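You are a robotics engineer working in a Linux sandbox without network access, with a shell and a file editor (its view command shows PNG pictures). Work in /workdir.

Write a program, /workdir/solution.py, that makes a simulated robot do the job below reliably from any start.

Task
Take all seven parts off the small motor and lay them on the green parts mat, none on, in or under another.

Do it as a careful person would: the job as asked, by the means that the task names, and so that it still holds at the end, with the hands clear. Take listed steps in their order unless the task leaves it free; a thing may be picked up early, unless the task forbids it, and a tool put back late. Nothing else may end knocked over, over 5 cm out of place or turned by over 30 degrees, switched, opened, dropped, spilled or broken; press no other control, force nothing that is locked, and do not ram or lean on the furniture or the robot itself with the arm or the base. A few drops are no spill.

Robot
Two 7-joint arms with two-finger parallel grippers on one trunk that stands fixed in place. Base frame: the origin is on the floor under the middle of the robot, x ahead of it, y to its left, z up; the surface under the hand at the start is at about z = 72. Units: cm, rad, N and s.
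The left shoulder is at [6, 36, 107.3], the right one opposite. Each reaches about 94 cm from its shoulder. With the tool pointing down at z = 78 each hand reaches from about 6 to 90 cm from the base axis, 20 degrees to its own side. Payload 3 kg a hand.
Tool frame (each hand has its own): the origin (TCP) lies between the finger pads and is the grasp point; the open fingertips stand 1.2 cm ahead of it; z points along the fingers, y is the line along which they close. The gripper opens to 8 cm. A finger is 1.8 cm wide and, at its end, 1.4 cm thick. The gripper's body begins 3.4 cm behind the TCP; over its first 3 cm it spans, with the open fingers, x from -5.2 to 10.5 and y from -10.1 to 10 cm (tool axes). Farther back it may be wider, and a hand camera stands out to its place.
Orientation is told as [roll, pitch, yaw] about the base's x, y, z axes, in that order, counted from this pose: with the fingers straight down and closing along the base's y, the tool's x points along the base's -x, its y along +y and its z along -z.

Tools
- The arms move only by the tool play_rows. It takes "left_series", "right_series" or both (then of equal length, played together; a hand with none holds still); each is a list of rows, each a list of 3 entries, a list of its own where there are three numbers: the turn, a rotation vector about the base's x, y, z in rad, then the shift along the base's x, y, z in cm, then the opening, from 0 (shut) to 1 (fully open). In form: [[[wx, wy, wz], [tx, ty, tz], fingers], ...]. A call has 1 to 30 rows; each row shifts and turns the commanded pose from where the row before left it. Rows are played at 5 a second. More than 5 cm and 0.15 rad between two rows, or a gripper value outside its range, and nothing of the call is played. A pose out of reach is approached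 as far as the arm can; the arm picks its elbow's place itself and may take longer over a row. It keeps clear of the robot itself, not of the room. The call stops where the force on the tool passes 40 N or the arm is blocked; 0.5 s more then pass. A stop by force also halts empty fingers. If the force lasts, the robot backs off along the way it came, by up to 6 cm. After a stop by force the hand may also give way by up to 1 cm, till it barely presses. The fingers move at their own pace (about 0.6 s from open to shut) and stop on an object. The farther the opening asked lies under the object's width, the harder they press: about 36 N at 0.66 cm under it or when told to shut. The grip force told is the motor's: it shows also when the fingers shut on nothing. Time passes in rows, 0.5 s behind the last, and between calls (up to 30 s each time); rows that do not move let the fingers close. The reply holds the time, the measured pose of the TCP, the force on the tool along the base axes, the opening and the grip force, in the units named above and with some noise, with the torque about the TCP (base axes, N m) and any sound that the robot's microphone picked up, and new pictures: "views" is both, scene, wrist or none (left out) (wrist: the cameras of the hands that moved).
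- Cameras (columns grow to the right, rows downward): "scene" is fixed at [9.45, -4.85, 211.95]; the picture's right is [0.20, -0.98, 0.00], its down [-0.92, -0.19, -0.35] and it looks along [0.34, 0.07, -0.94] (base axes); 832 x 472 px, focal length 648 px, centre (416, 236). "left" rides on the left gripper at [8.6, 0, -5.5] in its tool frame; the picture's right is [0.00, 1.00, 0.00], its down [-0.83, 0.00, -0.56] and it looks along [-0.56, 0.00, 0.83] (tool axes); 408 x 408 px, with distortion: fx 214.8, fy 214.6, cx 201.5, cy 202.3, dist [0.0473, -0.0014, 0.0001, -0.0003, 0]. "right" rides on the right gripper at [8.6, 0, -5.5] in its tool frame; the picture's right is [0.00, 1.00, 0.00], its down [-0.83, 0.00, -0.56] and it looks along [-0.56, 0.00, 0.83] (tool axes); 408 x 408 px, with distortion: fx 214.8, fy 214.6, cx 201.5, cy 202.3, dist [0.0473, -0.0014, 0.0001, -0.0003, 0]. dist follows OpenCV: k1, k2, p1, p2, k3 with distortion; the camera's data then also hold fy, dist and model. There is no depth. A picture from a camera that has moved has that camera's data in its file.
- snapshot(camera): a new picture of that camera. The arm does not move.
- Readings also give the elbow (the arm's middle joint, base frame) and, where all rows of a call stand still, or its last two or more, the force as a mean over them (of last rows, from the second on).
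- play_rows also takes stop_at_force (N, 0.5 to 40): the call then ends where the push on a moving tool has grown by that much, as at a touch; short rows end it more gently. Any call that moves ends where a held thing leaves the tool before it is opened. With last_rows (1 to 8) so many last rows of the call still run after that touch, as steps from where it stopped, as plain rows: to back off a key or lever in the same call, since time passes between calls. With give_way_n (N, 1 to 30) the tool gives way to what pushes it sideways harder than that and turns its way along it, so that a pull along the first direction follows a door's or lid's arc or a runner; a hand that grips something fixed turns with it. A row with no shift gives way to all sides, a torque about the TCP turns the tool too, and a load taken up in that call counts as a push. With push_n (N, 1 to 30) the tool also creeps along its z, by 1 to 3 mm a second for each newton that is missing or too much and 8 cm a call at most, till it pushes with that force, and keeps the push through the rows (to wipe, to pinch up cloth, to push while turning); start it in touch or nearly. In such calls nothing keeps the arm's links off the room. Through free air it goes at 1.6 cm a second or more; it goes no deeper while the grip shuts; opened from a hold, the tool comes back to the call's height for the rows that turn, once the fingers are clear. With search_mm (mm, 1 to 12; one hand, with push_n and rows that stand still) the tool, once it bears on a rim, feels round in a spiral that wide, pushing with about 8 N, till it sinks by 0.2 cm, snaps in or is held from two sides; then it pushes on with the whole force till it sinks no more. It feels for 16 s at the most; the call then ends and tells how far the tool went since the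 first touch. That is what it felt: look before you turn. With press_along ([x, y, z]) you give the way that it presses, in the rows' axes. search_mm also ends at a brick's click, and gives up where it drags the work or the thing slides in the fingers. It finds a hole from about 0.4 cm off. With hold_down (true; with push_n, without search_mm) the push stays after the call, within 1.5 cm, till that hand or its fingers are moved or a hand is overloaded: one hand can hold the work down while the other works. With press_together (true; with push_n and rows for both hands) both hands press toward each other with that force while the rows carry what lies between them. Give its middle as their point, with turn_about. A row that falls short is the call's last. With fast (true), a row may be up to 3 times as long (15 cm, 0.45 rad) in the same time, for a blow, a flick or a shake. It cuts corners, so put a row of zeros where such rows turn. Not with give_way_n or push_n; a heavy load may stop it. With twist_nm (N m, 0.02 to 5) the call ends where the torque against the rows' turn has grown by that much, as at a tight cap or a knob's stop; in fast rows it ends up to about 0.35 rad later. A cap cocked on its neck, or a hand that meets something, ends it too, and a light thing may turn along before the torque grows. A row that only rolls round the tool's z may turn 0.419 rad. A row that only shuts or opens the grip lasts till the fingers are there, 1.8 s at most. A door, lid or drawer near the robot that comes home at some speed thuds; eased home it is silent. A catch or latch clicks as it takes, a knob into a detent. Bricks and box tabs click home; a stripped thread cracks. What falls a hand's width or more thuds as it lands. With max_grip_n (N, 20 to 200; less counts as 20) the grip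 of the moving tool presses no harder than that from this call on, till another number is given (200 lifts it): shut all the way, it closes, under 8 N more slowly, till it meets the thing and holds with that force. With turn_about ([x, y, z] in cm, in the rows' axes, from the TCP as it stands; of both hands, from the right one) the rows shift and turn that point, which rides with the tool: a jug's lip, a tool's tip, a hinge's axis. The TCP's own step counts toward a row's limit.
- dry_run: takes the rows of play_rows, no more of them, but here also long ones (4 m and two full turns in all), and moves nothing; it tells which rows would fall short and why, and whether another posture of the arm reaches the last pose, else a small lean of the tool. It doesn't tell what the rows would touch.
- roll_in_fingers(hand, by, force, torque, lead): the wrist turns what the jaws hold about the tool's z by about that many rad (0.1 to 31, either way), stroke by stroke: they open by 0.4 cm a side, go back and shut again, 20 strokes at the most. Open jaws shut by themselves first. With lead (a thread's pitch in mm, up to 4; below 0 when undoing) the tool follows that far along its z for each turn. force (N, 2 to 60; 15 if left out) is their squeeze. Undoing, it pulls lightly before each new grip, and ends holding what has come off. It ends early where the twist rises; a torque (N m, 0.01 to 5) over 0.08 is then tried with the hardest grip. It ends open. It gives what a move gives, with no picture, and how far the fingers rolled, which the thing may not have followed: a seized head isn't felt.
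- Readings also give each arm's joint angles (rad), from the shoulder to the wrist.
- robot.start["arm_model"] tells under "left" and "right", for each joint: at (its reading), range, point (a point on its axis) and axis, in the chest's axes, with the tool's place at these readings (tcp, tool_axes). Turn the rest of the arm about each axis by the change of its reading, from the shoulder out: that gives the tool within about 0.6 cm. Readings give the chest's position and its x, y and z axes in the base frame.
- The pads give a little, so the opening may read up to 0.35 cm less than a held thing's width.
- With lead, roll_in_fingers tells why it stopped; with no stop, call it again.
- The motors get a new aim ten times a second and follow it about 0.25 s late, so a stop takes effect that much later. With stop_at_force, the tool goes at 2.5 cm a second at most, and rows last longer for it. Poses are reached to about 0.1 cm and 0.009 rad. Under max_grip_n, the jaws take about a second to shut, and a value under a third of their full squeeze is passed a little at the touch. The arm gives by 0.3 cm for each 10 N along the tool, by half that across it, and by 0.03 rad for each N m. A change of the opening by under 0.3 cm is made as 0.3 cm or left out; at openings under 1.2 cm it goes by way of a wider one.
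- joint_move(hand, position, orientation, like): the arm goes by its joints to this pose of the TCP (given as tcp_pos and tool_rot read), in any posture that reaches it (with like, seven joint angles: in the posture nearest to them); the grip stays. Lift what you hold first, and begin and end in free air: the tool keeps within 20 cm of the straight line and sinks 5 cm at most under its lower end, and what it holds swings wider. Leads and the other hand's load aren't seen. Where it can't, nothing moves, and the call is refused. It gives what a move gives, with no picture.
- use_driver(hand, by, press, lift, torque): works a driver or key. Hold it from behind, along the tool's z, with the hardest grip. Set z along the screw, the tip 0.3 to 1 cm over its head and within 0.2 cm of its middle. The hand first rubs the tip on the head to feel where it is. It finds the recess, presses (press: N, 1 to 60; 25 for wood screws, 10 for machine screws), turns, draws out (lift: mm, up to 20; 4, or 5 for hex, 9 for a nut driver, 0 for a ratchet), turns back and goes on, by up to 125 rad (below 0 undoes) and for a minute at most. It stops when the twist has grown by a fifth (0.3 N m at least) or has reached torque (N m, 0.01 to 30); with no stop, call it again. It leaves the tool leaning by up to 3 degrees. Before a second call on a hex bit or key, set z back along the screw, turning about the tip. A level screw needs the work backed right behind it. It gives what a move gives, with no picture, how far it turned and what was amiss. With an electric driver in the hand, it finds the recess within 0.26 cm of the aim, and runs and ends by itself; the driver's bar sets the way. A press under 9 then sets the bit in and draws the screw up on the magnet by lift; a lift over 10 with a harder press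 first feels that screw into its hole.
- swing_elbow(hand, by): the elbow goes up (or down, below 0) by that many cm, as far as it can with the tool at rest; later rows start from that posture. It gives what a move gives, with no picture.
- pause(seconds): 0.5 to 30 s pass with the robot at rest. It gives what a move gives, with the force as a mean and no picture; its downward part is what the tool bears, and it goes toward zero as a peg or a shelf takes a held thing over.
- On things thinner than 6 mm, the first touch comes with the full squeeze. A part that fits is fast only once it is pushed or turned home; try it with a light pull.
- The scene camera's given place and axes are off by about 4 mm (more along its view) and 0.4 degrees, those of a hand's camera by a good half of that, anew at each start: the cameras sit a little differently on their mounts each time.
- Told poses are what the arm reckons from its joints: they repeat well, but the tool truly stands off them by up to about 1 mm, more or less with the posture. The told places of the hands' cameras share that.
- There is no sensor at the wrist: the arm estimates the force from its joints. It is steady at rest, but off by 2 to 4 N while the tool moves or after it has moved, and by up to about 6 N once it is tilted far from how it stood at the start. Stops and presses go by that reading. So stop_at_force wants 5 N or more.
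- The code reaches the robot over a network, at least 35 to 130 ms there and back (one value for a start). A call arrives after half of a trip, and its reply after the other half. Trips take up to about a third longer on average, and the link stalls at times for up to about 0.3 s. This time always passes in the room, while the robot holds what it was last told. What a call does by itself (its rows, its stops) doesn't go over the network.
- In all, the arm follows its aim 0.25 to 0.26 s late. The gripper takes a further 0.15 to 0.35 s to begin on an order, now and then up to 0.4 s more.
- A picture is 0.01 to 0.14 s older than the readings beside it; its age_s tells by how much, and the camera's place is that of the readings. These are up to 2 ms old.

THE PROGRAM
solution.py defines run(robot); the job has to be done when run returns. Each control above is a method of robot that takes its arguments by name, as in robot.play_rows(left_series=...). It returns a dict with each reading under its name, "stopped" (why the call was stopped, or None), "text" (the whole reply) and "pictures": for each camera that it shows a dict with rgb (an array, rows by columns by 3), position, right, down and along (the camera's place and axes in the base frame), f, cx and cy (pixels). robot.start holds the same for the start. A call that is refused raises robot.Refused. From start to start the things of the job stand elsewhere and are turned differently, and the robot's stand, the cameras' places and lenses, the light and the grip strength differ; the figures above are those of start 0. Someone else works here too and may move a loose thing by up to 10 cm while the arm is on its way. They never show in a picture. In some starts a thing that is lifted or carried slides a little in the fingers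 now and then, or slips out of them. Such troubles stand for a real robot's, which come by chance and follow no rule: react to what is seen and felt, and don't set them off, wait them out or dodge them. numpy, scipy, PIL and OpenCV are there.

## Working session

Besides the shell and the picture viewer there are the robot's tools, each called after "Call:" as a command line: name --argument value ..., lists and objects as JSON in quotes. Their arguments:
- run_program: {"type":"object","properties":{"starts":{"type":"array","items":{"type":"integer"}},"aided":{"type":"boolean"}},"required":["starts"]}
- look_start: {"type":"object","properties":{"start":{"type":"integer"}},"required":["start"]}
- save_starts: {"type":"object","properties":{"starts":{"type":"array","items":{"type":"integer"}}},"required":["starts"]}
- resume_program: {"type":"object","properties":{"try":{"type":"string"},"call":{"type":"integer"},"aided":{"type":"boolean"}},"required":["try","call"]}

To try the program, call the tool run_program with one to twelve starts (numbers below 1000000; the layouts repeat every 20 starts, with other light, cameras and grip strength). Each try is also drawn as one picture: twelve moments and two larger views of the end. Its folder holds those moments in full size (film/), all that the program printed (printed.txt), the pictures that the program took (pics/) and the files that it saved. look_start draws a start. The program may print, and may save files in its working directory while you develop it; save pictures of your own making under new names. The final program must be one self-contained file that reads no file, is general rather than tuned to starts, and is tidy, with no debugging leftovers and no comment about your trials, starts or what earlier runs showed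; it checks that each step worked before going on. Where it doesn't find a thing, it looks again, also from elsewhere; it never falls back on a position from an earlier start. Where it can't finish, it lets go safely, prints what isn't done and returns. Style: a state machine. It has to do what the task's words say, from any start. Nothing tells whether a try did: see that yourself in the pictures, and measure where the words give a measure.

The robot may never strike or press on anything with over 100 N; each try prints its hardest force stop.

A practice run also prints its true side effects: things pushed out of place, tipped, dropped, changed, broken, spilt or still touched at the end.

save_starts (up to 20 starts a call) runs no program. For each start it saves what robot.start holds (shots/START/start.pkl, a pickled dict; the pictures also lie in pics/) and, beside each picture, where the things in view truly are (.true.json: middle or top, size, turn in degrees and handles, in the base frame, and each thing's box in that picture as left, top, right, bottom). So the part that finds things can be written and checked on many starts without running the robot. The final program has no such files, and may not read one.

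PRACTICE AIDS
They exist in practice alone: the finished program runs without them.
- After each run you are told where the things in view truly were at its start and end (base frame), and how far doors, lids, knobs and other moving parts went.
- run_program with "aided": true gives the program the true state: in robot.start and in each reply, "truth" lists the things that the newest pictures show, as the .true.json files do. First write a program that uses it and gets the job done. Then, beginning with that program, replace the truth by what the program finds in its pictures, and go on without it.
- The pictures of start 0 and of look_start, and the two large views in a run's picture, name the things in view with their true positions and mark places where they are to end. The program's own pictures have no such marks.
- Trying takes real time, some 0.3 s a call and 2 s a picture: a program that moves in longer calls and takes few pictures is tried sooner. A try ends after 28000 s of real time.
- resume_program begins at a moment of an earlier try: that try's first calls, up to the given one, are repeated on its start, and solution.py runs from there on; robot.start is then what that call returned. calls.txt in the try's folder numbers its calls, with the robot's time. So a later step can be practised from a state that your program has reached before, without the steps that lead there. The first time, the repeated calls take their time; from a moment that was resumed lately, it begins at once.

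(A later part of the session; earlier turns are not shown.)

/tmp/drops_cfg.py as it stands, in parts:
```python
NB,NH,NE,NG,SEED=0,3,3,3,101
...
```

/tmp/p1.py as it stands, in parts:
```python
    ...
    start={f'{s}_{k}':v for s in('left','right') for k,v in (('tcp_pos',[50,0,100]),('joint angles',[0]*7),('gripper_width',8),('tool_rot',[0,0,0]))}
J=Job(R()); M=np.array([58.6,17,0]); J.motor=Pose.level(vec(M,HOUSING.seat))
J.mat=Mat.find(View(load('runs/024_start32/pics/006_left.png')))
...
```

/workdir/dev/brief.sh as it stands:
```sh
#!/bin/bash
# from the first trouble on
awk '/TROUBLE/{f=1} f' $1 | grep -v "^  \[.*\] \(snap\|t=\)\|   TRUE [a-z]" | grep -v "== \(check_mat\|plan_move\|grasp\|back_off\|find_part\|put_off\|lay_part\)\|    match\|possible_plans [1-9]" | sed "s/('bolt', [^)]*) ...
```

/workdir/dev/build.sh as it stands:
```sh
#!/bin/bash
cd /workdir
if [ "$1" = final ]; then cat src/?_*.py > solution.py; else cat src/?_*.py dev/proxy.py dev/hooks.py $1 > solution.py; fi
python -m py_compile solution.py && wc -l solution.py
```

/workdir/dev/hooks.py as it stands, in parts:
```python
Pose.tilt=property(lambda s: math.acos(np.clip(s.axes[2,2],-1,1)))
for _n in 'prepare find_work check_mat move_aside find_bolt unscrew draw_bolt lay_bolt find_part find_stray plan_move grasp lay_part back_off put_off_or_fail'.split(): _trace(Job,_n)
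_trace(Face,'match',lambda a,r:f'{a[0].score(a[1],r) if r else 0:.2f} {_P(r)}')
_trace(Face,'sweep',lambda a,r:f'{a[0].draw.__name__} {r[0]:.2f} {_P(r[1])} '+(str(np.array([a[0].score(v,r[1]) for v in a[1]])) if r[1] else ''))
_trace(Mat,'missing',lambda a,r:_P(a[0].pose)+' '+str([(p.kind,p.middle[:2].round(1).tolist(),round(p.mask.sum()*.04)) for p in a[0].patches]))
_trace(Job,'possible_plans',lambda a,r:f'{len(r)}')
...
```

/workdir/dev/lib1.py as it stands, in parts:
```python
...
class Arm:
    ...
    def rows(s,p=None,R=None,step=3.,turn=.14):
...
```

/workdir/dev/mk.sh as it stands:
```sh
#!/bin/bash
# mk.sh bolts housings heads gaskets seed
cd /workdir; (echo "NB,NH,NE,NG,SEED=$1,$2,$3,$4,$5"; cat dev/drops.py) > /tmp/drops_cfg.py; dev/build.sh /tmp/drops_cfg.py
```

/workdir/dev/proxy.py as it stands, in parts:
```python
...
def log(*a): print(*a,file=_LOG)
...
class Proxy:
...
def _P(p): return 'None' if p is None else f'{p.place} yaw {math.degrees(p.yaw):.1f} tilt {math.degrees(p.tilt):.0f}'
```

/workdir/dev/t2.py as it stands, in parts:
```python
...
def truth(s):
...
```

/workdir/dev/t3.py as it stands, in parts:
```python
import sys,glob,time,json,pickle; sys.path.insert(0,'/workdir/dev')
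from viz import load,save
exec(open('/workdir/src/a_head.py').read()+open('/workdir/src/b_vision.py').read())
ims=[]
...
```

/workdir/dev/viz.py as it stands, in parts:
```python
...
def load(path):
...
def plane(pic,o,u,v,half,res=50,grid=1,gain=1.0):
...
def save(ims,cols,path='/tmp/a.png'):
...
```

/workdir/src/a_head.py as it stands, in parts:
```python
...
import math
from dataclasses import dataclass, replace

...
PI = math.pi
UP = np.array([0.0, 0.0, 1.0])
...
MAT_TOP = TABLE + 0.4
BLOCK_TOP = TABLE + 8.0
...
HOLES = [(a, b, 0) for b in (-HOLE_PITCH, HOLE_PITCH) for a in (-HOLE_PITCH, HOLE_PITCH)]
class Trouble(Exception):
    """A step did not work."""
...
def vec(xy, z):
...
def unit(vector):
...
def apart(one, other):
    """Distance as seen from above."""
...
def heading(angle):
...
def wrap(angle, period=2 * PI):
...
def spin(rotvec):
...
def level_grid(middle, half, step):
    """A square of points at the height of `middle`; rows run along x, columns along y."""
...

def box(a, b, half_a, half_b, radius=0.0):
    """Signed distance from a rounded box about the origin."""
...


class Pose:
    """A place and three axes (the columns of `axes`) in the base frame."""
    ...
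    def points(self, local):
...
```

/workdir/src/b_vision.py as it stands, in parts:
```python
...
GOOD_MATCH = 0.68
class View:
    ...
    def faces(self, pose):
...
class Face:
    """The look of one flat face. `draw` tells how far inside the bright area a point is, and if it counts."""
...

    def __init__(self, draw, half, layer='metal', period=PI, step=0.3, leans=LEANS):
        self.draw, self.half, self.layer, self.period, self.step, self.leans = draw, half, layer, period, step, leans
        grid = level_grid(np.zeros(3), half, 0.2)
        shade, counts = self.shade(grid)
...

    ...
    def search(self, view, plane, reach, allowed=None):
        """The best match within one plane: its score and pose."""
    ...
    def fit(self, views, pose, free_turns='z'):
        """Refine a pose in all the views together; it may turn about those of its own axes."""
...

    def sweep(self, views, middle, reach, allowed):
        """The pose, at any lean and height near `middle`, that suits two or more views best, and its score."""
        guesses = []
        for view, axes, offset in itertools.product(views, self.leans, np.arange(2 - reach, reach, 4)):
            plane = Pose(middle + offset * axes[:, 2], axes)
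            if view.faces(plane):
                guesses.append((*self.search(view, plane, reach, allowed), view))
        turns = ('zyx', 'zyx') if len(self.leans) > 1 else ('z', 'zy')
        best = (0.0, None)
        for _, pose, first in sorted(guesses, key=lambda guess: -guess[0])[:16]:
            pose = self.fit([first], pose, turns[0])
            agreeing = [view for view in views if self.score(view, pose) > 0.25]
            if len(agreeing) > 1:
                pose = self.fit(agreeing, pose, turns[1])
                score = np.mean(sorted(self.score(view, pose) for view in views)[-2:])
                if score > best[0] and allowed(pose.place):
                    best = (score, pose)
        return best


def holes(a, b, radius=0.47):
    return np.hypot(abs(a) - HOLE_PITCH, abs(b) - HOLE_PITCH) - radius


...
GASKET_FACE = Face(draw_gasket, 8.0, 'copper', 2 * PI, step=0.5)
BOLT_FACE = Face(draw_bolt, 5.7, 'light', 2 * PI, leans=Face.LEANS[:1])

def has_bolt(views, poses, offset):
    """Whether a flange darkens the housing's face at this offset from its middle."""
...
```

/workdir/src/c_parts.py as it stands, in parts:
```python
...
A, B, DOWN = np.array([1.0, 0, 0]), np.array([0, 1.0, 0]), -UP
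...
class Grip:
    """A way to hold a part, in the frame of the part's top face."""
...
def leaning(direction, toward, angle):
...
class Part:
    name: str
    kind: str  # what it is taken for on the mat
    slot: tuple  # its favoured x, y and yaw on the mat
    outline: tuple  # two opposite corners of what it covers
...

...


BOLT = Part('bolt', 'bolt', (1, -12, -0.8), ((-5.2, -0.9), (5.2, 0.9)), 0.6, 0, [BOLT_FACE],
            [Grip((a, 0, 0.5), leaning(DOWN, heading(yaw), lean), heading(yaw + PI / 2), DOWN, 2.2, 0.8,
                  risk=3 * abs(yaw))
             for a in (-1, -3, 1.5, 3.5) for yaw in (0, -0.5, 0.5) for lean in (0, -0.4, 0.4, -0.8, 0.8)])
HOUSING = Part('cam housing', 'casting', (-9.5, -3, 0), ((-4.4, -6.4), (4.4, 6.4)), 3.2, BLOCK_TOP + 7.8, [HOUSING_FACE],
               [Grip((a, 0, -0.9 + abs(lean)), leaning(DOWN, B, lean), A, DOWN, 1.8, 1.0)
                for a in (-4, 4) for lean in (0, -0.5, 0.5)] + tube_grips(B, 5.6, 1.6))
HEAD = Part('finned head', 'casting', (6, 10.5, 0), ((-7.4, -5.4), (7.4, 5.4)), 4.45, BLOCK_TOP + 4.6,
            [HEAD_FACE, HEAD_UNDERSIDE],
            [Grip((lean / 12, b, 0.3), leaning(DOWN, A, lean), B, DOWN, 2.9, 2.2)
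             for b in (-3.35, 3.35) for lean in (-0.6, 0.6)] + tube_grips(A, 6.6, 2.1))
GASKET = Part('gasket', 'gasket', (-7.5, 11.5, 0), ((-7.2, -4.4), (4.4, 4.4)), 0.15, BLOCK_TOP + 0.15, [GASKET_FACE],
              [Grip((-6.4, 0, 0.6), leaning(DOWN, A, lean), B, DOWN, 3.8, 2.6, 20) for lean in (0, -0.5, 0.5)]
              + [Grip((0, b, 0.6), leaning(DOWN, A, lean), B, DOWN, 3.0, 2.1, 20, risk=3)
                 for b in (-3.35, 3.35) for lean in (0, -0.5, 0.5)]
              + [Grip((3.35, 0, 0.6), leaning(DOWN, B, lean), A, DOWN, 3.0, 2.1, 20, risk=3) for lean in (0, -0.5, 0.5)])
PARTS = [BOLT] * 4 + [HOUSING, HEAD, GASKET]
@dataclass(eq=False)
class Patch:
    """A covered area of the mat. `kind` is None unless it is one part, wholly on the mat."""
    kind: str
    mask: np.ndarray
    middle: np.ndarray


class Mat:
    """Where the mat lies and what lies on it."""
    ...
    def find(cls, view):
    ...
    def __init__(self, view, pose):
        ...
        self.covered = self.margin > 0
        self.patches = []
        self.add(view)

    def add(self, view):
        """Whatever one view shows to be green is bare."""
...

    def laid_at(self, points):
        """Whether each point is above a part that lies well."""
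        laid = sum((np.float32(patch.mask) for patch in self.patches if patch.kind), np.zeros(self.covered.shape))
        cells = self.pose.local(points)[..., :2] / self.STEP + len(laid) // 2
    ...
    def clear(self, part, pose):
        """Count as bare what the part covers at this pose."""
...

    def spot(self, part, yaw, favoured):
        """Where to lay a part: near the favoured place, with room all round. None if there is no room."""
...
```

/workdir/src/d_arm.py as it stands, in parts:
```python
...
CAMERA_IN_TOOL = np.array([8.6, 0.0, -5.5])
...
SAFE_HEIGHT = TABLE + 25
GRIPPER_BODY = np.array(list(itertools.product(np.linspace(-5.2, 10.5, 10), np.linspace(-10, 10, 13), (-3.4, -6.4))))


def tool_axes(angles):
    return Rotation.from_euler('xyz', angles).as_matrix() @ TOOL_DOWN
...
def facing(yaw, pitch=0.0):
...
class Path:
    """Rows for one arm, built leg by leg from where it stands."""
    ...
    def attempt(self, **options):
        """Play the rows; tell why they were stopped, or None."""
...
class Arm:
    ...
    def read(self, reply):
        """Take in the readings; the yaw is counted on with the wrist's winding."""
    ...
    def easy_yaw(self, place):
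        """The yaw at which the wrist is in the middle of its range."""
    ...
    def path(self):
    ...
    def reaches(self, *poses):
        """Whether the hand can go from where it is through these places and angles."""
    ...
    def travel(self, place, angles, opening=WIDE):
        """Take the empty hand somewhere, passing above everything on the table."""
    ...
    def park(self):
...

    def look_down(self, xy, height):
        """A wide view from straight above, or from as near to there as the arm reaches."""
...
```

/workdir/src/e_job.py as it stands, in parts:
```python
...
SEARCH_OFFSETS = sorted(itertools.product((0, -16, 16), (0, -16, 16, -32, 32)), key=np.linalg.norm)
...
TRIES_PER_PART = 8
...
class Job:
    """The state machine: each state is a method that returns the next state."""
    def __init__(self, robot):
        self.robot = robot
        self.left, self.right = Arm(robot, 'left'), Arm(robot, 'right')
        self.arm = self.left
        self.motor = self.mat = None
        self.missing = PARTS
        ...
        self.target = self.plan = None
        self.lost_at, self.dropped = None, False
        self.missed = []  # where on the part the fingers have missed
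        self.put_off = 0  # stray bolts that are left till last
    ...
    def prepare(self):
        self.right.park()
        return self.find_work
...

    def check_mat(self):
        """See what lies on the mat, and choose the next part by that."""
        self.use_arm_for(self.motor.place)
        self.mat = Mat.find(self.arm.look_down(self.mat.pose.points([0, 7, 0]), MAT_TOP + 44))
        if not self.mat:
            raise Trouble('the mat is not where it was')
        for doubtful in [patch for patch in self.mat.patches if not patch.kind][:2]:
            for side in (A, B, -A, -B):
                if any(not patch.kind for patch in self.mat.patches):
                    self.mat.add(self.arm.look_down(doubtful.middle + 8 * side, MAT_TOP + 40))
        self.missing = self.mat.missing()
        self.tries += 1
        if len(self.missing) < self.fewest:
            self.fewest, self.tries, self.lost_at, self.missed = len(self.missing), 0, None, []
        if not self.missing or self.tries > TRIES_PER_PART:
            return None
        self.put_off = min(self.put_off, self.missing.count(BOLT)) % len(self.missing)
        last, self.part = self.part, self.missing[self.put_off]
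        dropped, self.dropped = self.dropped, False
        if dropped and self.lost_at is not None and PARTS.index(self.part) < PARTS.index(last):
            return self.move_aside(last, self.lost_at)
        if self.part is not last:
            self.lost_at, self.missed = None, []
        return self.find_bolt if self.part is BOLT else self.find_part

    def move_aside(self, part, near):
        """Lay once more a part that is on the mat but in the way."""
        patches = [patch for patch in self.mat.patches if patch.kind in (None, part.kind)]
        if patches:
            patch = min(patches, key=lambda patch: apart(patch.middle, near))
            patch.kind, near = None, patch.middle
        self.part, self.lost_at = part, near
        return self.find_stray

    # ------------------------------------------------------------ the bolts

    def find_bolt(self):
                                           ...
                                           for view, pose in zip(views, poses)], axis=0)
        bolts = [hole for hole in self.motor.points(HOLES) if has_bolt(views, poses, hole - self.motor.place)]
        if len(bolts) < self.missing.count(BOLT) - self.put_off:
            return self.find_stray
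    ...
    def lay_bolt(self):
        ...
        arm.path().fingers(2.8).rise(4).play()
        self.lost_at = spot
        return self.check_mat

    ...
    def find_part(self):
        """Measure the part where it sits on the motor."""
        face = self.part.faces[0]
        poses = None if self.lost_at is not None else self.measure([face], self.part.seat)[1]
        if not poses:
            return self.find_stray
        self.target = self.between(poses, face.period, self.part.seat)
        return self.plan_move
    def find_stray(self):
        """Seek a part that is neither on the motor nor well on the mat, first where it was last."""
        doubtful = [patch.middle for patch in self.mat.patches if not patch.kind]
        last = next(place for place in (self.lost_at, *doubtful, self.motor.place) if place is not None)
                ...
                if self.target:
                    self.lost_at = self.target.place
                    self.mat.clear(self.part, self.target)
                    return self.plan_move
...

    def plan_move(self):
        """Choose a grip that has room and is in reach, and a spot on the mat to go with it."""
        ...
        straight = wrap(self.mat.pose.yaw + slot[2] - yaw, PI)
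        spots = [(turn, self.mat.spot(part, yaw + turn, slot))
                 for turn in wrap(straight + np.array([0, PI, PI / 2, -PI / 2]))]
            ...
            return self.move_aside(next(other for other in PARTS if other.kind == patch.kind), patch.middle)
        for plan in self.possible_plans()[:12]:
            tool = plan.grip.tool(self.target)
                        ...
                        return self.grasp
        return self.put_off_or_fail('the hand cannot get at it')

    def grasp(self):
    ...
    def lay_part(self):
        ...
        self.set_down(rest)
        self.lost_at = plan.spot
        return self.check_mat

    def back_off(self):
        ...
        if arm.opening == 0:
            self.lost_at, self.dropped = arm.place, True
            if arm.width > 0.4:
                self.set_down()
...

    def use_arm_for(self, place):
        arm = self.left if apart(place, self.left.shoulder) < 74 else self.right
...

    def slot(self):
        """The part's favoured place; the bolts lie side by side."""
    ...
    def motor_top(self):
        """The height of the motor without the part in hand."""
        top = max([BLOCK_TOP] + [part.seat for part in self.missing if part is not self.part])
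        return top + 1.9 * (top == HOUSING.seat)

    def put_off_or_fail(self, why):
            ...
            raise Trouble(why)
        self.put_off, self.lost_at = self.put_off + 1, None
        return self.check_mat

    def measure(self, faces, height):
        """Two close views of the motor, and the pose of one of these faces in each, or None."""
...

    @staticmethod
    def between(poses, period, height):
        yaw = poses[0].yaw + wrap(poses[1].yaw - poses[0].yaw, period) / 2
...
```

View /workdir/runs/025_start44/film.png

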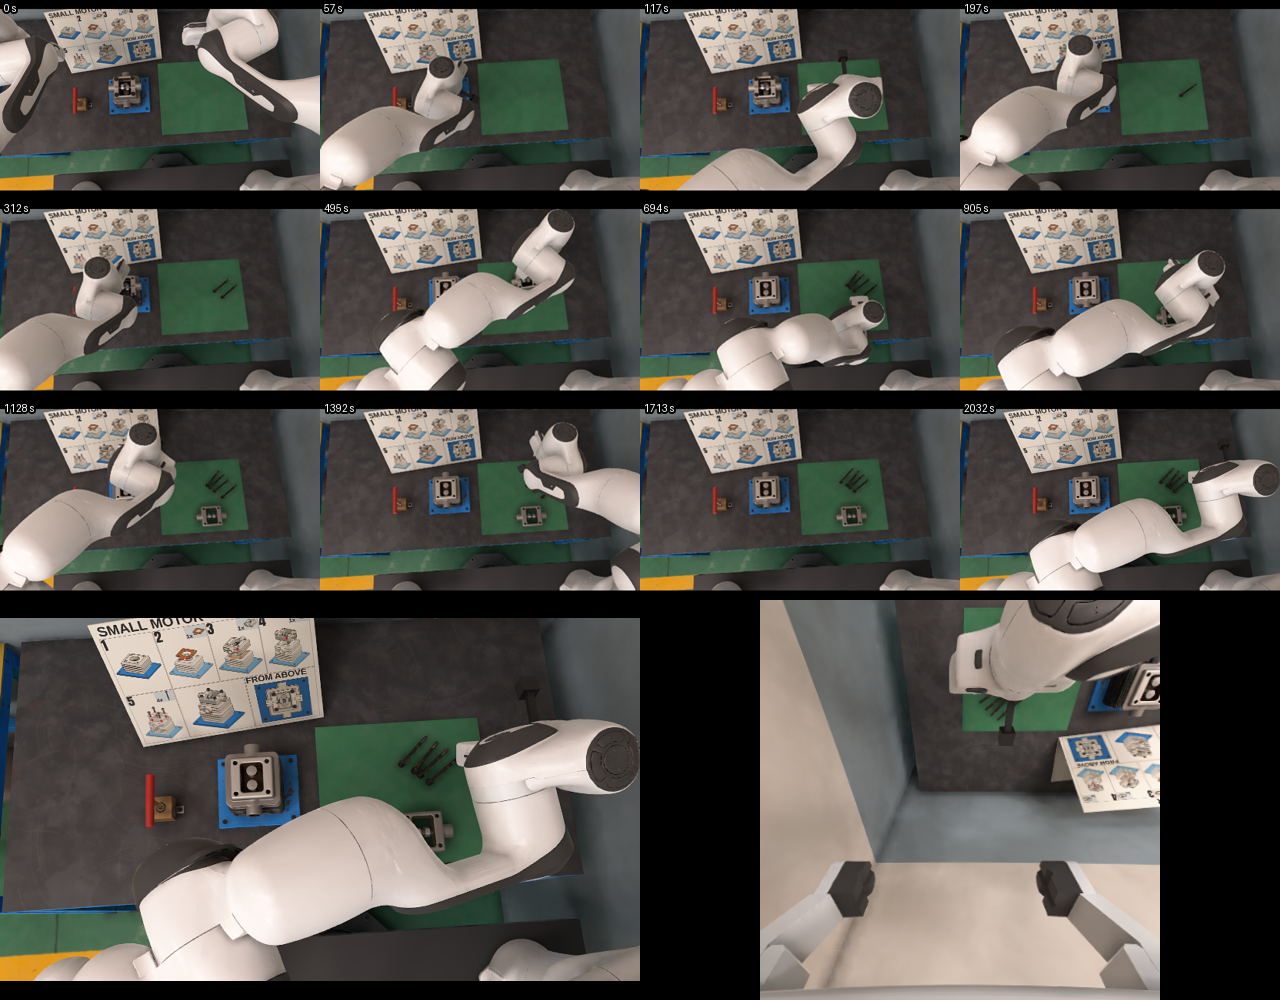

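```bash
cd /workdir; cat > /tmp/grip_look.py <<'E'
def run(robot):
    R=Proxy(robot); J=Job(R); L,Q=J.left,J.right
    Q.park()
    L.travel(np.array([52.,12,108]),facing(0),3.0)
    Q.read(R.joint_move(hand='right',position=[55,-16,113],orientation=[PI/2,0,0.59]))
    for yaw in (0,-PI/2,-PI):
        L.travel(np.array([52.,12,108]),facing(yaw),3.0)
        R.snapshot(camera='right'); log('POSE',L.place,L.angles)
    L.travel(np.array([52.,6,114]),np.array([-1.2,0,0]),3.0)
    R.snapshot(camera='right'); log('POSE',L.place,L.angles)
E
dev/build.sh /tmp/grip_look.py
```

```text
1092 solution.py
```

Call:
run_program --starts '[39]' --aided true

```text
start 39: the program ran to its end; ended at 18 s after 11 calls; force stops 0; side effects: none; picture: runs/026_start39/film.png
truly, at the start (base frame, cm): green parts mat top [56.6, -20.5, 72.4], turned -90.0 degrees; copper head gasket middle [57.2, 12.0, 80.1], turned -90.0 degrees; finned head middle [58.6, 12.0, 82.4], turned -90.0 degrees; short cam housing middle [58.6, 12.0, 86.2], turned -90.0 degrees; black head bolt middle [55.4, 15.2, 84.0], turned -90.0 degrees; black head bolt middle [55.4, 8.8, 84.0], turned -90.0 degrees; black head bolt middle [61.8, 15.2, 84.0], turned -90.0 degrees; black head bolt middle [61.8, 8.8, 84.0], turned -90.0 degrees; tee socket wrench middle [55.6, 33.0, 78.0], turned 0.0 degrees
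truly, at the end (base frame, cm): green parts mat top [56.6, -20.5, 72.4], turned -90.0 degrees; copper head gasket middle [57.2, 12.0, 80.1], turned -90.0 degrees; finned head middle [58.6, 12.0, 82.4], turned -90.0 degrees; short cam housing middle [58.6, 12.0, 86.2], turned -90.0 degrees; black head bolt middle [55.4, 15.2, 84.0], turned -90.0 degrees; black head bolt middle [55.4, 8.8, 84.0], turned -90.0 degrees; black head bolt middle [61.8, 15.2, 84.0], turned -90.0 degrees; black head bolt middle [61.8, 8.8, 84.0], turned -90.0 degrees; tee socket wrench middle [55.6, 33.0, 78.0], turned 0.0 degrees
```

```bash
cd /workdir; grep POSE runs/026_start39/log.txt; cat > /tmp/g2.py <<'E'
import sys,glob; sys.path.insert(0,'dev'); from viz import *
fs=sorted(glob.glob('runs/026_start39/pics/*_right.png'))[1:]
ims=[plane(load(f),[52,12,108+8],[1,0,0],[0,0,1],14,res=22,grid=2) for f in fs[:3]]
ims.append(cv2.resize(load(fs[3])['rgb'],(616,616)))
save(ims,2)
E
python /tmp/g2.py
```

```text
POSE [ 52.07  12.08 108.09] [ 0.  0. -0.]
POSE [ 51.98  12.   107.94] [-0.    0.   -1.57]
POSE [ 51.97  11.93 108.04] [ 0.   -0.   -3.14]
POSE [ 52.03   6.03 114.05] [-1.2  0.   0. ]
```

View /tmp/a.png

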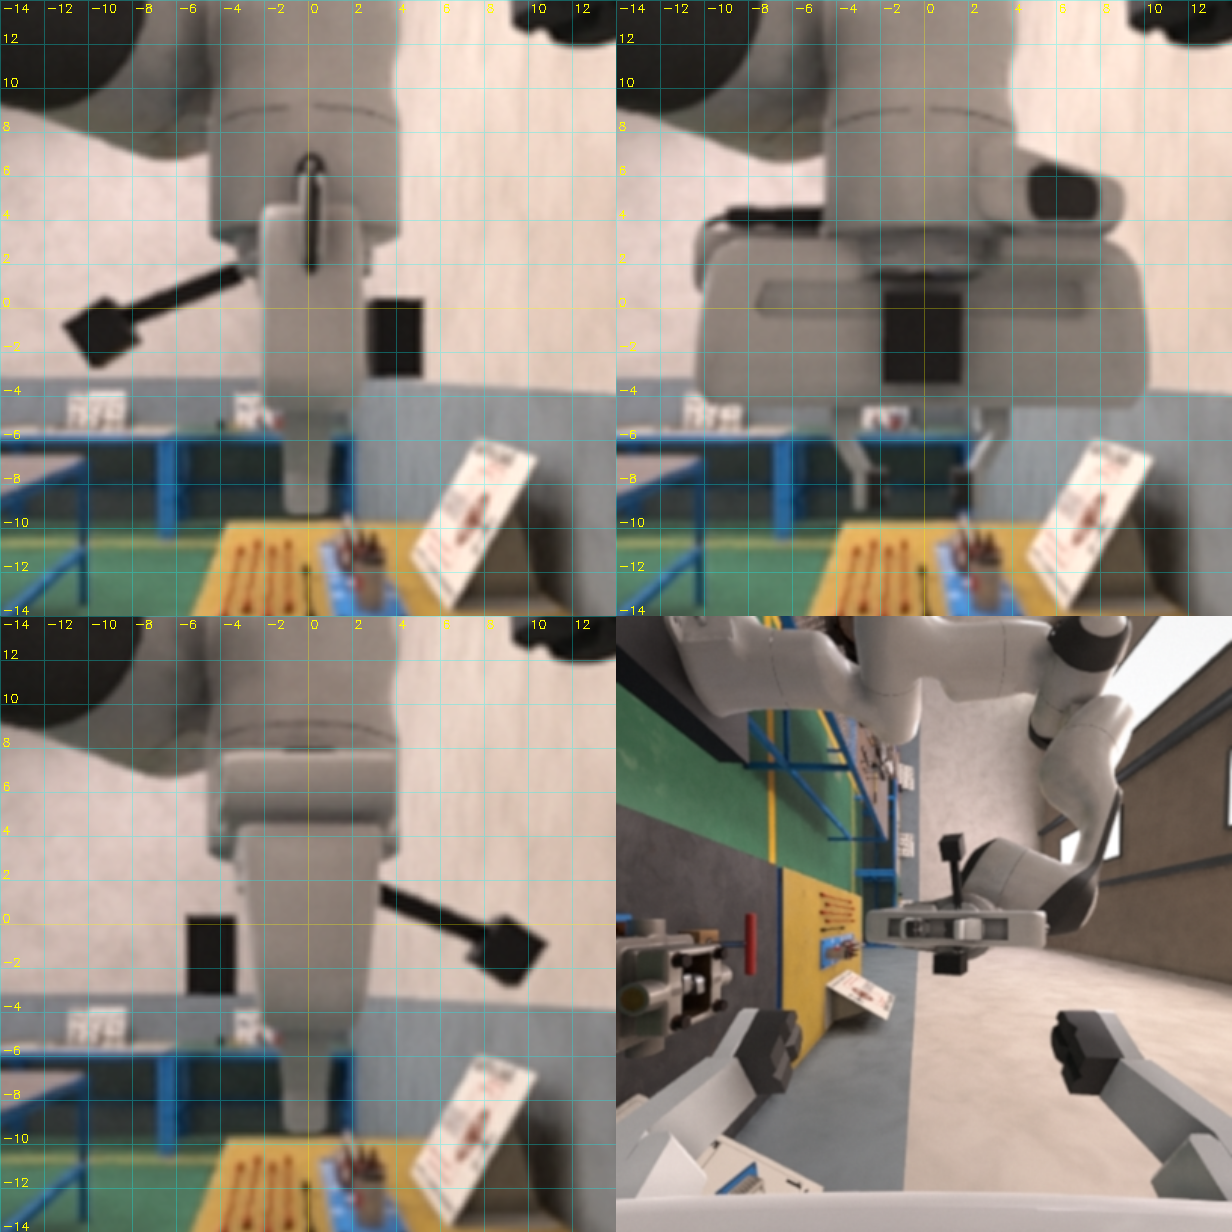

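```bash
cd /workdir; cat > dev/ed.py <<'E'
def sub(path,old,new,count=1):
    path='/workdir/'+path; s=open(path).read(); assert s.count(old)>=1,(path,old); open(path,'w').write(s.replace(old,new,count))
def between(path,a,b,new):
    path='/workdir/'+path; s=open(path).read(); i=s.index(a); j=s.index(b,i) if b else len(s); open(path,'w').write(s[:i]+new+s[j:])
E
python - <<'E'
import sys; sys.path.insert(0,'/workdir/dev')
from ed import *
H,V,P,R,J='src/a_head.py','src/b_vision.py','src/c_parts.py','src/d_arm.py','src/e_job.py'
sub(H,'def box(a, b,','''def lattice(*spans):
    """Points that fill a block, given its span along each axis."""
    return np.array(list(itertools.product(*(np.linspace(low, high, 2 + int((high - low) / 1.6)) for low, high in spans))))


def box(a, b,''')
# vision
sub(V,"step=0.3, leans=LEANS):","step=0.3, leans=LEANS, witnesses=2):")
sub(V,"""        self.draw, self.half, self.layer, self.period, self.step, self.leans = draw, half, layer, period, step, leans
""","""        self.draw, self.half, self.layer, self.period, self.step = draw, half, layer, period, step
        self.leans, self.witnesses = leans, witnesses
""")
between(V,'    def sweep(','def holes(','''    def sweep(self, views, middle, reach, allowed):
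        """The score and the pose, at any lean and height near `middle`, on which enough views agree best."""
        guesses = []
        for view, axes, offset in itertools.product(views, self.leans, np.arange(2 - reach, reach, 4)):
            plane = Pose(middle + offset * axes[:, 2], axes)
            if view.faces(plane):
                guesses.append((*self.search(view, plane, reach, allowed), view))
        turns = ('zyx', 'zyx') if len(self.leans) > 1 else ('z', 'zy')
        best = (0.0, None)
        for _, pose, first in sorted(guesses, key=lambda guess: -guess[0])[:16]:
            pose = self.fit([first], pose, turns[0])
            agreeing = [view for view in views if self.score(view, pose) > 0.25]
            if len(agreeing) > 1:
                pose = self.search(first, self.fit(agreeing, pose, turns[1]), 0.5)[1]
                pose = self.fit(agreeing, pose, turns[1])
                score = np.mean(sorted(self.score(view, pose) for view in views)[-self.witnesses:])
                if score > best[0] and allowed(pose.place):
                    best = (score, pose)
        return best


''')
sub(V,"leans=Face.LEANS[:1])","leans=Face.LEANS[:1], witnesses=3)")
# parts
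sub(P,"    kind: str  # what it is taken for on the mat\n","")
sub(P,"Part('bolt', 'bolt', ","Part('bolt', "); sub(P,"'cam housing', 'casting', ","'cam housing', "); sub(P,"'finned head', 'casting', (6, 10.5, 0)","'finned head', (6.5, 9.5, 0)"); sub(P,"'gasket', 'gasket', ","'gasket', ")
between(P,"              + [Grip((0, b, 0.6)","PARTS = ","""              + [Grip(3.35 * heading(side) + 0.6 * UP, leaning(DOWN, heading(side + PI / 2), lean), heading(side), DOWN,
                      3.0, 2.1, 20, risk=3) for side in (-PI / 2, 0, PI / 2) for lean in (0, -0.3, 0.3, -0.6, 0.6)])
""")
between(P,'class Patch:','class Mat:','''class Patch:
    """A covered area of the mat, and the parts that lie well there; none if it is doubtful."""
    parts: list
    mask: np.ndarray
    middle: np.ndarray


''')
between(P,"        self.patches = []\n        for contour","    def laid_at",'''        contours = cv2.findContours(np.uint8(self.covered), cv2.RETR_EXTERNAL, cv2.CHAIN_APPROX_SIMPLE)[0]
        self.patches = []
        for contour in sorted(contours, key=cv2.contourArea):
            mask = cv2.drawContours(np.zeros(self.covered.shape, np.uint8), [contour], 0, 1, -1) > 0
            if mask.sum() * self.STEP ** 2 > 2:
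                self.patches.append(Patch(self.identify(contour, mask), mask, self.grid[mask].mean(axis=0)))

    def identify(self, contour, mask):
        """The part, or the bolts side by side, that a patch wholly on the mat has the size and colour of."""
        area = mask.sum() * self.STEP ** 2
        width, length = sorted(np.multiply(cv2.minAreaRect(contour)[1], self.STEP))
        bolts = max(1, round(area / 9.5))
        if self.margin[mask].min() <= self.STEP:
            return []
        if bolts < 3 and width < 0.7 + 1.6 * bolts and 8 < length < 9 + 2 * bolts:
            return [BOLT] * bolts
        if not 35 < area < 185:
            return []
        if area < 120 and self.copper[mask].mean() > 0.4:
            return [GASKET]
        return [HEAD] if area > 128 or HOUSING in self.laid() else [HOUSING]

    def laid(self):
        return [part for patch in self.patches for part in patch.parts]

    def doubtful(self):
        return [patch.middle for patch in self.patches[::-1] if not patch.parts]

    def missing(self):
        """The parts that don't lie by themselves on the mat, in the order in which they come off."""
        return list((Counter(PARTS) - Counter(self.laid())).elements())

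''')
sub(P,"if patch.kind)","if patch.parts)")
between(P,"    def spot(",None,'''    def spot(self, part, yaw, favoured, avoid=None):
        """Where to lay a part, with room all round: near the favoured place, or far from `avoid`. Or None."""
        room = cv2.distanceTransform(np.uint8((self.margin > 0) & ~self.covered), cv2.DIST_L2, 5) * self.STEP
        patch = (level_grid(np.zeros(3), 10, self.STEP) @ spin((yaw - self.pose.yaw) * UP))[..., :2]
        shape = ((patch >= part.outline[0]) & (patch <= part.outline[1])).all(axis=-1)
        room = cv2.erode(room, np.uint8(shape), borderValue=0)
        merit = np.minimum(room, 1.6) - 0.03 * apart(self.grid, self.pose.points(vec(favoured, 0)))
        if avoid is not None:
            merit += 0.3 * np.minimum(apart(self.grid, avoid), 17)
        best = np.unravel_index(np.where(room > 0.7, merit, -np.inf).argmax(), room.shape)
        return self.grid[best] if room[best] > 0.7 else None
''')
sub(H,"from dataclasses","from collections import Counter\nfrom dataclasses")
# arm
between(R,"GRIPPER_BODY = ","def tool_axes",'''GRIPPER_BODY = np.vstack([lattice((-2.3, 2.3), (-10.3, 10.3), (-11, -3.4)), lattice((-5.3, -2.3), (-2, 2), (-8.5, -4.6)),
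                          lattice((7, 11.2), (-1.6, 1.6), (-8.5, -5.2)), lattice((-4.6, 4.6), (-4.6, 4.6), (-14, -11))])


''')
between(R,"    def look_down(",None,'''    def within(self, reach, place):
        """The place, drawn toward the shoulder if it is farther off than `reach`."""
        away = vec(place - self.shoulder, 0)
        return place - unit(away) * max(np.linalg.norm(away) - reach, 0)

    def look_down(self, xy, height):
        """A wide view from straight above, or from as near to there as the arm reaches."""
        angles = facing(-self.sign * PI, 0.36)
        self.travel(self.within(78, vec(xy, height)) - tool_axes(angles) @ CAMERA_IN_TOOL, angles)
        return self.view()

    def look_round(self, place, count):
        """Views from all sides of what lies under the hand, so that the camera's own errors cancel."""
        place = self.within(74, place)
        yaws = self.easy_yaw(place) - PI + (np.arange(count) + 0.5) * 2 * PI / count
        views = []
        for yaw in yaws if self.angles[2] < yaws.mean() else yaws[::-1]:
            self.travel(place, facing(yaw))
            views.append(self.view())
        return views
''')
# job
sub(J,"""        self.left, self.right = Arm(robot, 'left'), Arm(robot, 'right')
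        self.arm = self.left
""","""        self.arm, self.idle_arm = Arm(robot, 'left'), Arm(robot, 'right')
""")
sub(J,"""        self.lost_at, self.dropped = None, False
""","""        self.last_seen = {}  # where each part that has left the motor was last
        self.avoid = None  # a place that the part in work has to make room round
""")
sub(J,"self.right.park()","self.idle_arm.park()")
between(J,"    def check_mat(self):","    # ------------------------------------------------------------ the bolts",'''    def check_mat(self):
        """See what lies on the mat; what is doubtful is looked at from more sides."""
        self.mat = Mat.find(self.arm.look_down(self.mat.pose.points([0, 7, 0]), MAT_TOP + 44))
        if not self.mat:
            raise Trouble('the mat is not where it was')
        for place, side in itertools.product(self.mat.doubtful()[:2], (A, B, -A, -B)):
            if self.mat.doubtful():
                self.mat.add(self.arm.look_down(place + 8 * side, MAT_TOP + 40))
        self.missing = self.mat.missing()
        return self.choose_part

    def choose_part(self):
        """Go on with the first part that is missing, unless the last one has come down on it."""
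        self.tries += 1
        if len(self.missing) < self.fewest:
            self.fewest, self.tries, self.missed = len(self.missing), 0, []
        if not self.missing or self.tries > TRIES_PER_PART:
            return None
        self.put_off = min(self.put_off, self.missing.count(BOLT)) % len(self.missing)
        last, first, self.avoid = self.part, self.missing[self.put_off], None
        if PARTS.index(first) < PARTS.index(last) and last in self.last_seen and self.tries % 3:
            return self.move_aside(last, self.last_seen.get(first))
        if first is not last:
            self.missed = []
        self.part = first
        return self.find_bolt if first is BOLT else self.find_part

    def move_aside(self, part, avoid):
        """Take up a part once more, even if it lies well, and lay it away from that place."""
        for patch in self.mat.patches:
            if part in patch.parts:
                patch.parts, self.last_seen[part] = [], patch.middle
        self.part, self.avoid = part, avoid
        return self.find_stray

''')
sub(J,"        self.lost_at = spot\n","        self.last_seen[BOLT] = spot\n")
sub(J,"None if self.lost_at is not None else","None if self.part in self.last_seen else")
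between(J,"        doubtful = [patch.middle","    def plan_move",'''        last = self.last_seen.get(self.part, self.motor.place)
        nearby = [vec(last[:2] + offset, 0) for offset in SEARCH_OFFSETS]
        for place in (self.mat.doubtful()[:1] if self.part is BOLT else []) + nearby:
            if apart(place, self.motor.place) > 24 and apart(place, self.mat.pose.place) > 22:
                continue
            views = self.arm.look_round(vec(place, SAFE_HEIGHT + 5), 4)
            pose = self.recognise(views, vec(place, BLOCK_TOP + 0.5), 10, GOOD_MATCH - 0.05)
            if pose:
                views = self.arm.look_round(vec(pose.place, max(pose.place[2] + 10, self.motor_top() + 4)), 4)
                self.target = self.recognise(views, pose.place, 6, GOOD_MATCH + 0.05)
                if self.target:
                    self.last_seen[self.part] = self.target.place
                    self.mat.clear(self.part, self.target)
                    return self.plan_move
        return self.put_off_or_fail('it was not found')

''')
between(J,"        spots = [(turn, self.mat.spot","        for plan in self.possible",'''        spots = [(turn, self.mat.spot(part, yaw + turn, slot, self.avoid))
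                 for turn in wrap(straight + np.array([0, PI, PI / 2, -PI / 2]))]
        spots = [(turn, spot) for turn, spot in spots if spot is not None]
''')
sub(J,"""        return self.put_off_or_fail('the hand cannot get at it')
""","""        wanted = self.target.place if spots else self.mat.pose.points(vec(slot, 0))
        others = [other for other in (HOUSING, HEAD, GASKET)
                  if other is not part and other in self.last_seen and apart(self.last_seen[other], wanted) < 15]
        if others and self.avoid is None:
            return self.move_aside(min(others, key=lambda other: apart(self.last_seen[other], wanted)), wanted)
        return self.put_off_or_fail('the hand cannot get at it' if spots else 'there is no room for it on the mat')
""")
sub(J,"        self.lost_at = self.target.place\n","        self.last_seen[self.part] = self.target.place\n")
sub(J,"        self.lost_at = plan.spot\n","        self.last_seen[self.part] = plan.spot\n")
sub(J,"            self.lost_at, self.dropped = arm.place, True\n","            self.last_seen[self.part] = arm.place\n")
between(J,"    def use_arm_for","    def slot(","")
sub(J,"        self.put_off, self.lost_at = self.put_off + 1, None\n","        self.put_off += 1\n")
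sub(J,"""        top = max([BLOCK_TOP] + [part.seat for part in self.missing if part is not self.part])
""","""        top = max([BLOCK_TOP] + [part.seat for part in self.missing if part is not self.part and part not in self.last_seen])
""")
sub('dev/hooks.py',"check_mat move_aside","check_mat move_aside")
sub('dev/hooks.py',"(p.kind,","('+'.join(q.name.split()[-1] for q in p.parts),")
E
cat > dev/drops.py <<'E'
# deliberate releases somewhere along the real path, to practise the recovery
import random as _rnd
DROPS={'bolt':NB,'cam housing':NH,'finned head':NE,'gasket':NG}
_case={'armed':None}
def _truth(J,part=None):
    k={'bolt':'bolt','cam housing':'housing','finned head':'head','gasket':'gasket'}[(part or J.part).name]
    return [(np.round(np.array(o['centre'])-vec(J.motor.place,0),1).tolist(),o['yaw'],o.get('tilt')) for o in J.robot.truth.get(k,[])]
_play=Path.play
def _drop_play(path,**k):
    J=_case['armed']
    if not J: return _play(path,**k)
    _case['armed']=None; a=path.arm; DROPS[J.part.name]-=1
    pos=a.place+np.cumsum([r[1] for r in path.rows],axis=0); d=apart(pos,a.place)
    goal=_rnd.uniform(0,LIMIT[J.part.name]); n=max(1,int(np.argmax(d>=min(goal,d.max()-.1)))-1)
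    for r in path.rows[n:]: r[2]=min(1,(a.width+1.3)/8)
    path.rows=path.rows[:n+4]; path.attempt(); a.opening=0; a.width=0.
    _case['show']=J.part; log(f"CASE {J.part.name} released at row {n} d={d[n]:.0f}")
    raise Trouble('released')
Path.play=_drop_play
LIMIT={'bolt':40,'cam housing':18,'finned head':16,'gasket':16}
_lp,_lb,_ch,_pm=Job.lay_part,Job.lay_bolt,Job.choose_part,Job.plan_move
def _lay_part(J):
    if DROPS[J.part.name]>0: _case['armed']=J
    return _lp(J)
def _lay_bolt(J):
    if DROPS['bolt']>0 and _rnd.random()<.5: _case['armed']=J
    return _lb(J)
def _choose(J):
    p=_case.pop('show',0)
    if p: log('CASE-TRUE',_truth(J,p))
    return _ch(J)
def _plan(J):
    log('    FOUND',J.part.name,_P(Pose(J.target.points([0,0,-J.part.height/2])-vec(J.motor.place,0),J.target.axes)),'TRUE',_truth(J)); return _pm(J)
Job.lay_part,Job.lay_bolt,Job.choose_part,Job.plan_move=_lay_part,_lay_bolt,_choose,_plan
_run=run
def run(robot):
    _rnd.seed(SEED+int(1000*np.sum(robot.start.get('left_tcp_pos',[0])))+int(np.sum(robot.start['pictures']['scene']['rgb']))%1000 if 'scene' in robot.start.get('pictures',{}) else SEED)
    _run(robot)
E
sed -i "s/s\/('bolt', \[^)\]\*)\/b\/g/s\/('bolt', [^)]*)\/b\/g/; s/awk '\/TROUBLE\/{f=1} f'/awk '\/TROUBLE|CASE\/{f=1} f'/" dev/brief.sh; cat dev/brief.sh
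dev/mk.sh 0 1 1 1 1; sed -i 's/^J=Job(R())/J=Job(R())/' /tmp/p1.py; python /tmp/p1.py | grep -v "^    " | tr '\n' ';'
```

```text
#!/bin/bash
# from the first trouble on
awk '/TROUBLE|CASE/{f=1} f' $1 | grep -v "^  \[.*\] \(snap\|t=\)\|   TRUE [a-z]" | grep -v "== \(check_mat\|plan_move\|grasp\|back_off\|find_part\|put_off\|lay_part\)\|    match\|possible_plans [1-9]" | sed "s/('bolt', [^)]*)/b/g; s/ yaw 0.0 tilt 0 \[/ [/; s/ [0-9.]*s$//; s/missing \[[^]]*\]/mat/; s/draw_//; s/  */ /g; s/'//g" | uniq | cut -c1-${2:-170}
1141 solution.py
head nominal 76;housing nominal 80;gasket nominal 36;head leaning 30 yaw 0 30;head leaning 30 yaw 30 13;head leaning 30 yaw 60 30;head leaning 30 yaw 90 17;head leaning 50 yaw 0 18;head leaning 50 yaw 30 42;head leaning 50 yaw 60 53;head leaning 50 yaw 90 50;head leaning 62 yaw 0 10;head leaning 62 yaw 30 56;head leaning 62 yaw 60 80;head leaning 62 yaw 90 98;head upside down 5;head upside down yaw 90 5;head upside down leaning 7;housing leaning 0 6;housing leaning 45 4;housing leaning 90 10;housing flat beside 0 13;housing flat beside 45 16;housing flat beside 90 6;gasket leaning 0 7;gasket leaning 45 0;gasket leaning 90 13;gasket leaning 180 7;gasket leaning 270 14;
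```

```bash
cd /workdir; python - <<'E'
import sys; sys.path.insert(0,'/workdir/dev')
from ed import *
J='src/e_job.py'
sub(J,"""        if PARTS.index(first) < PARTS.index(last) and last in self.last_seen and self.tries % 3:
""","""        upon = PARTS.index(first) < PARTS.index(last) and (last in self.missing or first is BOLT)
        if upon and last in self.last_seen and self.tries % 3:
""")
sub(J,"""        top = max([BLOCK_TOP] + [part.seat for part in self.missing if part is not self.part and part not in self.last_seen])
""","""        gone = [part for part, place in self.last_seen.items() if apart(place, self.motor.place) > 7] + [self.part]
        top = max([BLOCK_TOP] + [part.seat for part in self.missing if part not in gone])
""")
between(J,"        face = self.part.faces[0]\n","        self.target = self.between","""        if self.part in self.last_seen:
            return self.find_stray
        face = self.part.faces[0]
        views, poses = self.measure([face], self.part.seat)
        if not poses:
            return self.find_stray
        if self.part is HOUSING and self.put_off and self.bolts_left(views, poses):
            self.part, self.put_off = BOLT, self.put_off - 1
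            return self.find_bolt
""")
sub(J,"        bolts = [hole for hole in self.motor.points(HOLES) if has_bolt(views, poses, hole - self.motor.place)]\n","        bolts = self.bolts_left(views, poses)\n")
sub(J,"    @staticmethod\n    def between","""    def bolts_left(self, views, poses):
        return [hole for hole in self.motor.points(HOLES) if has_bolt(views, poses, hole - self.motor.place)]

    @staticmethod
    def between""")
E
dev/mk.sh 0 1 1 1 1
```

```text
1151 solution.py
```

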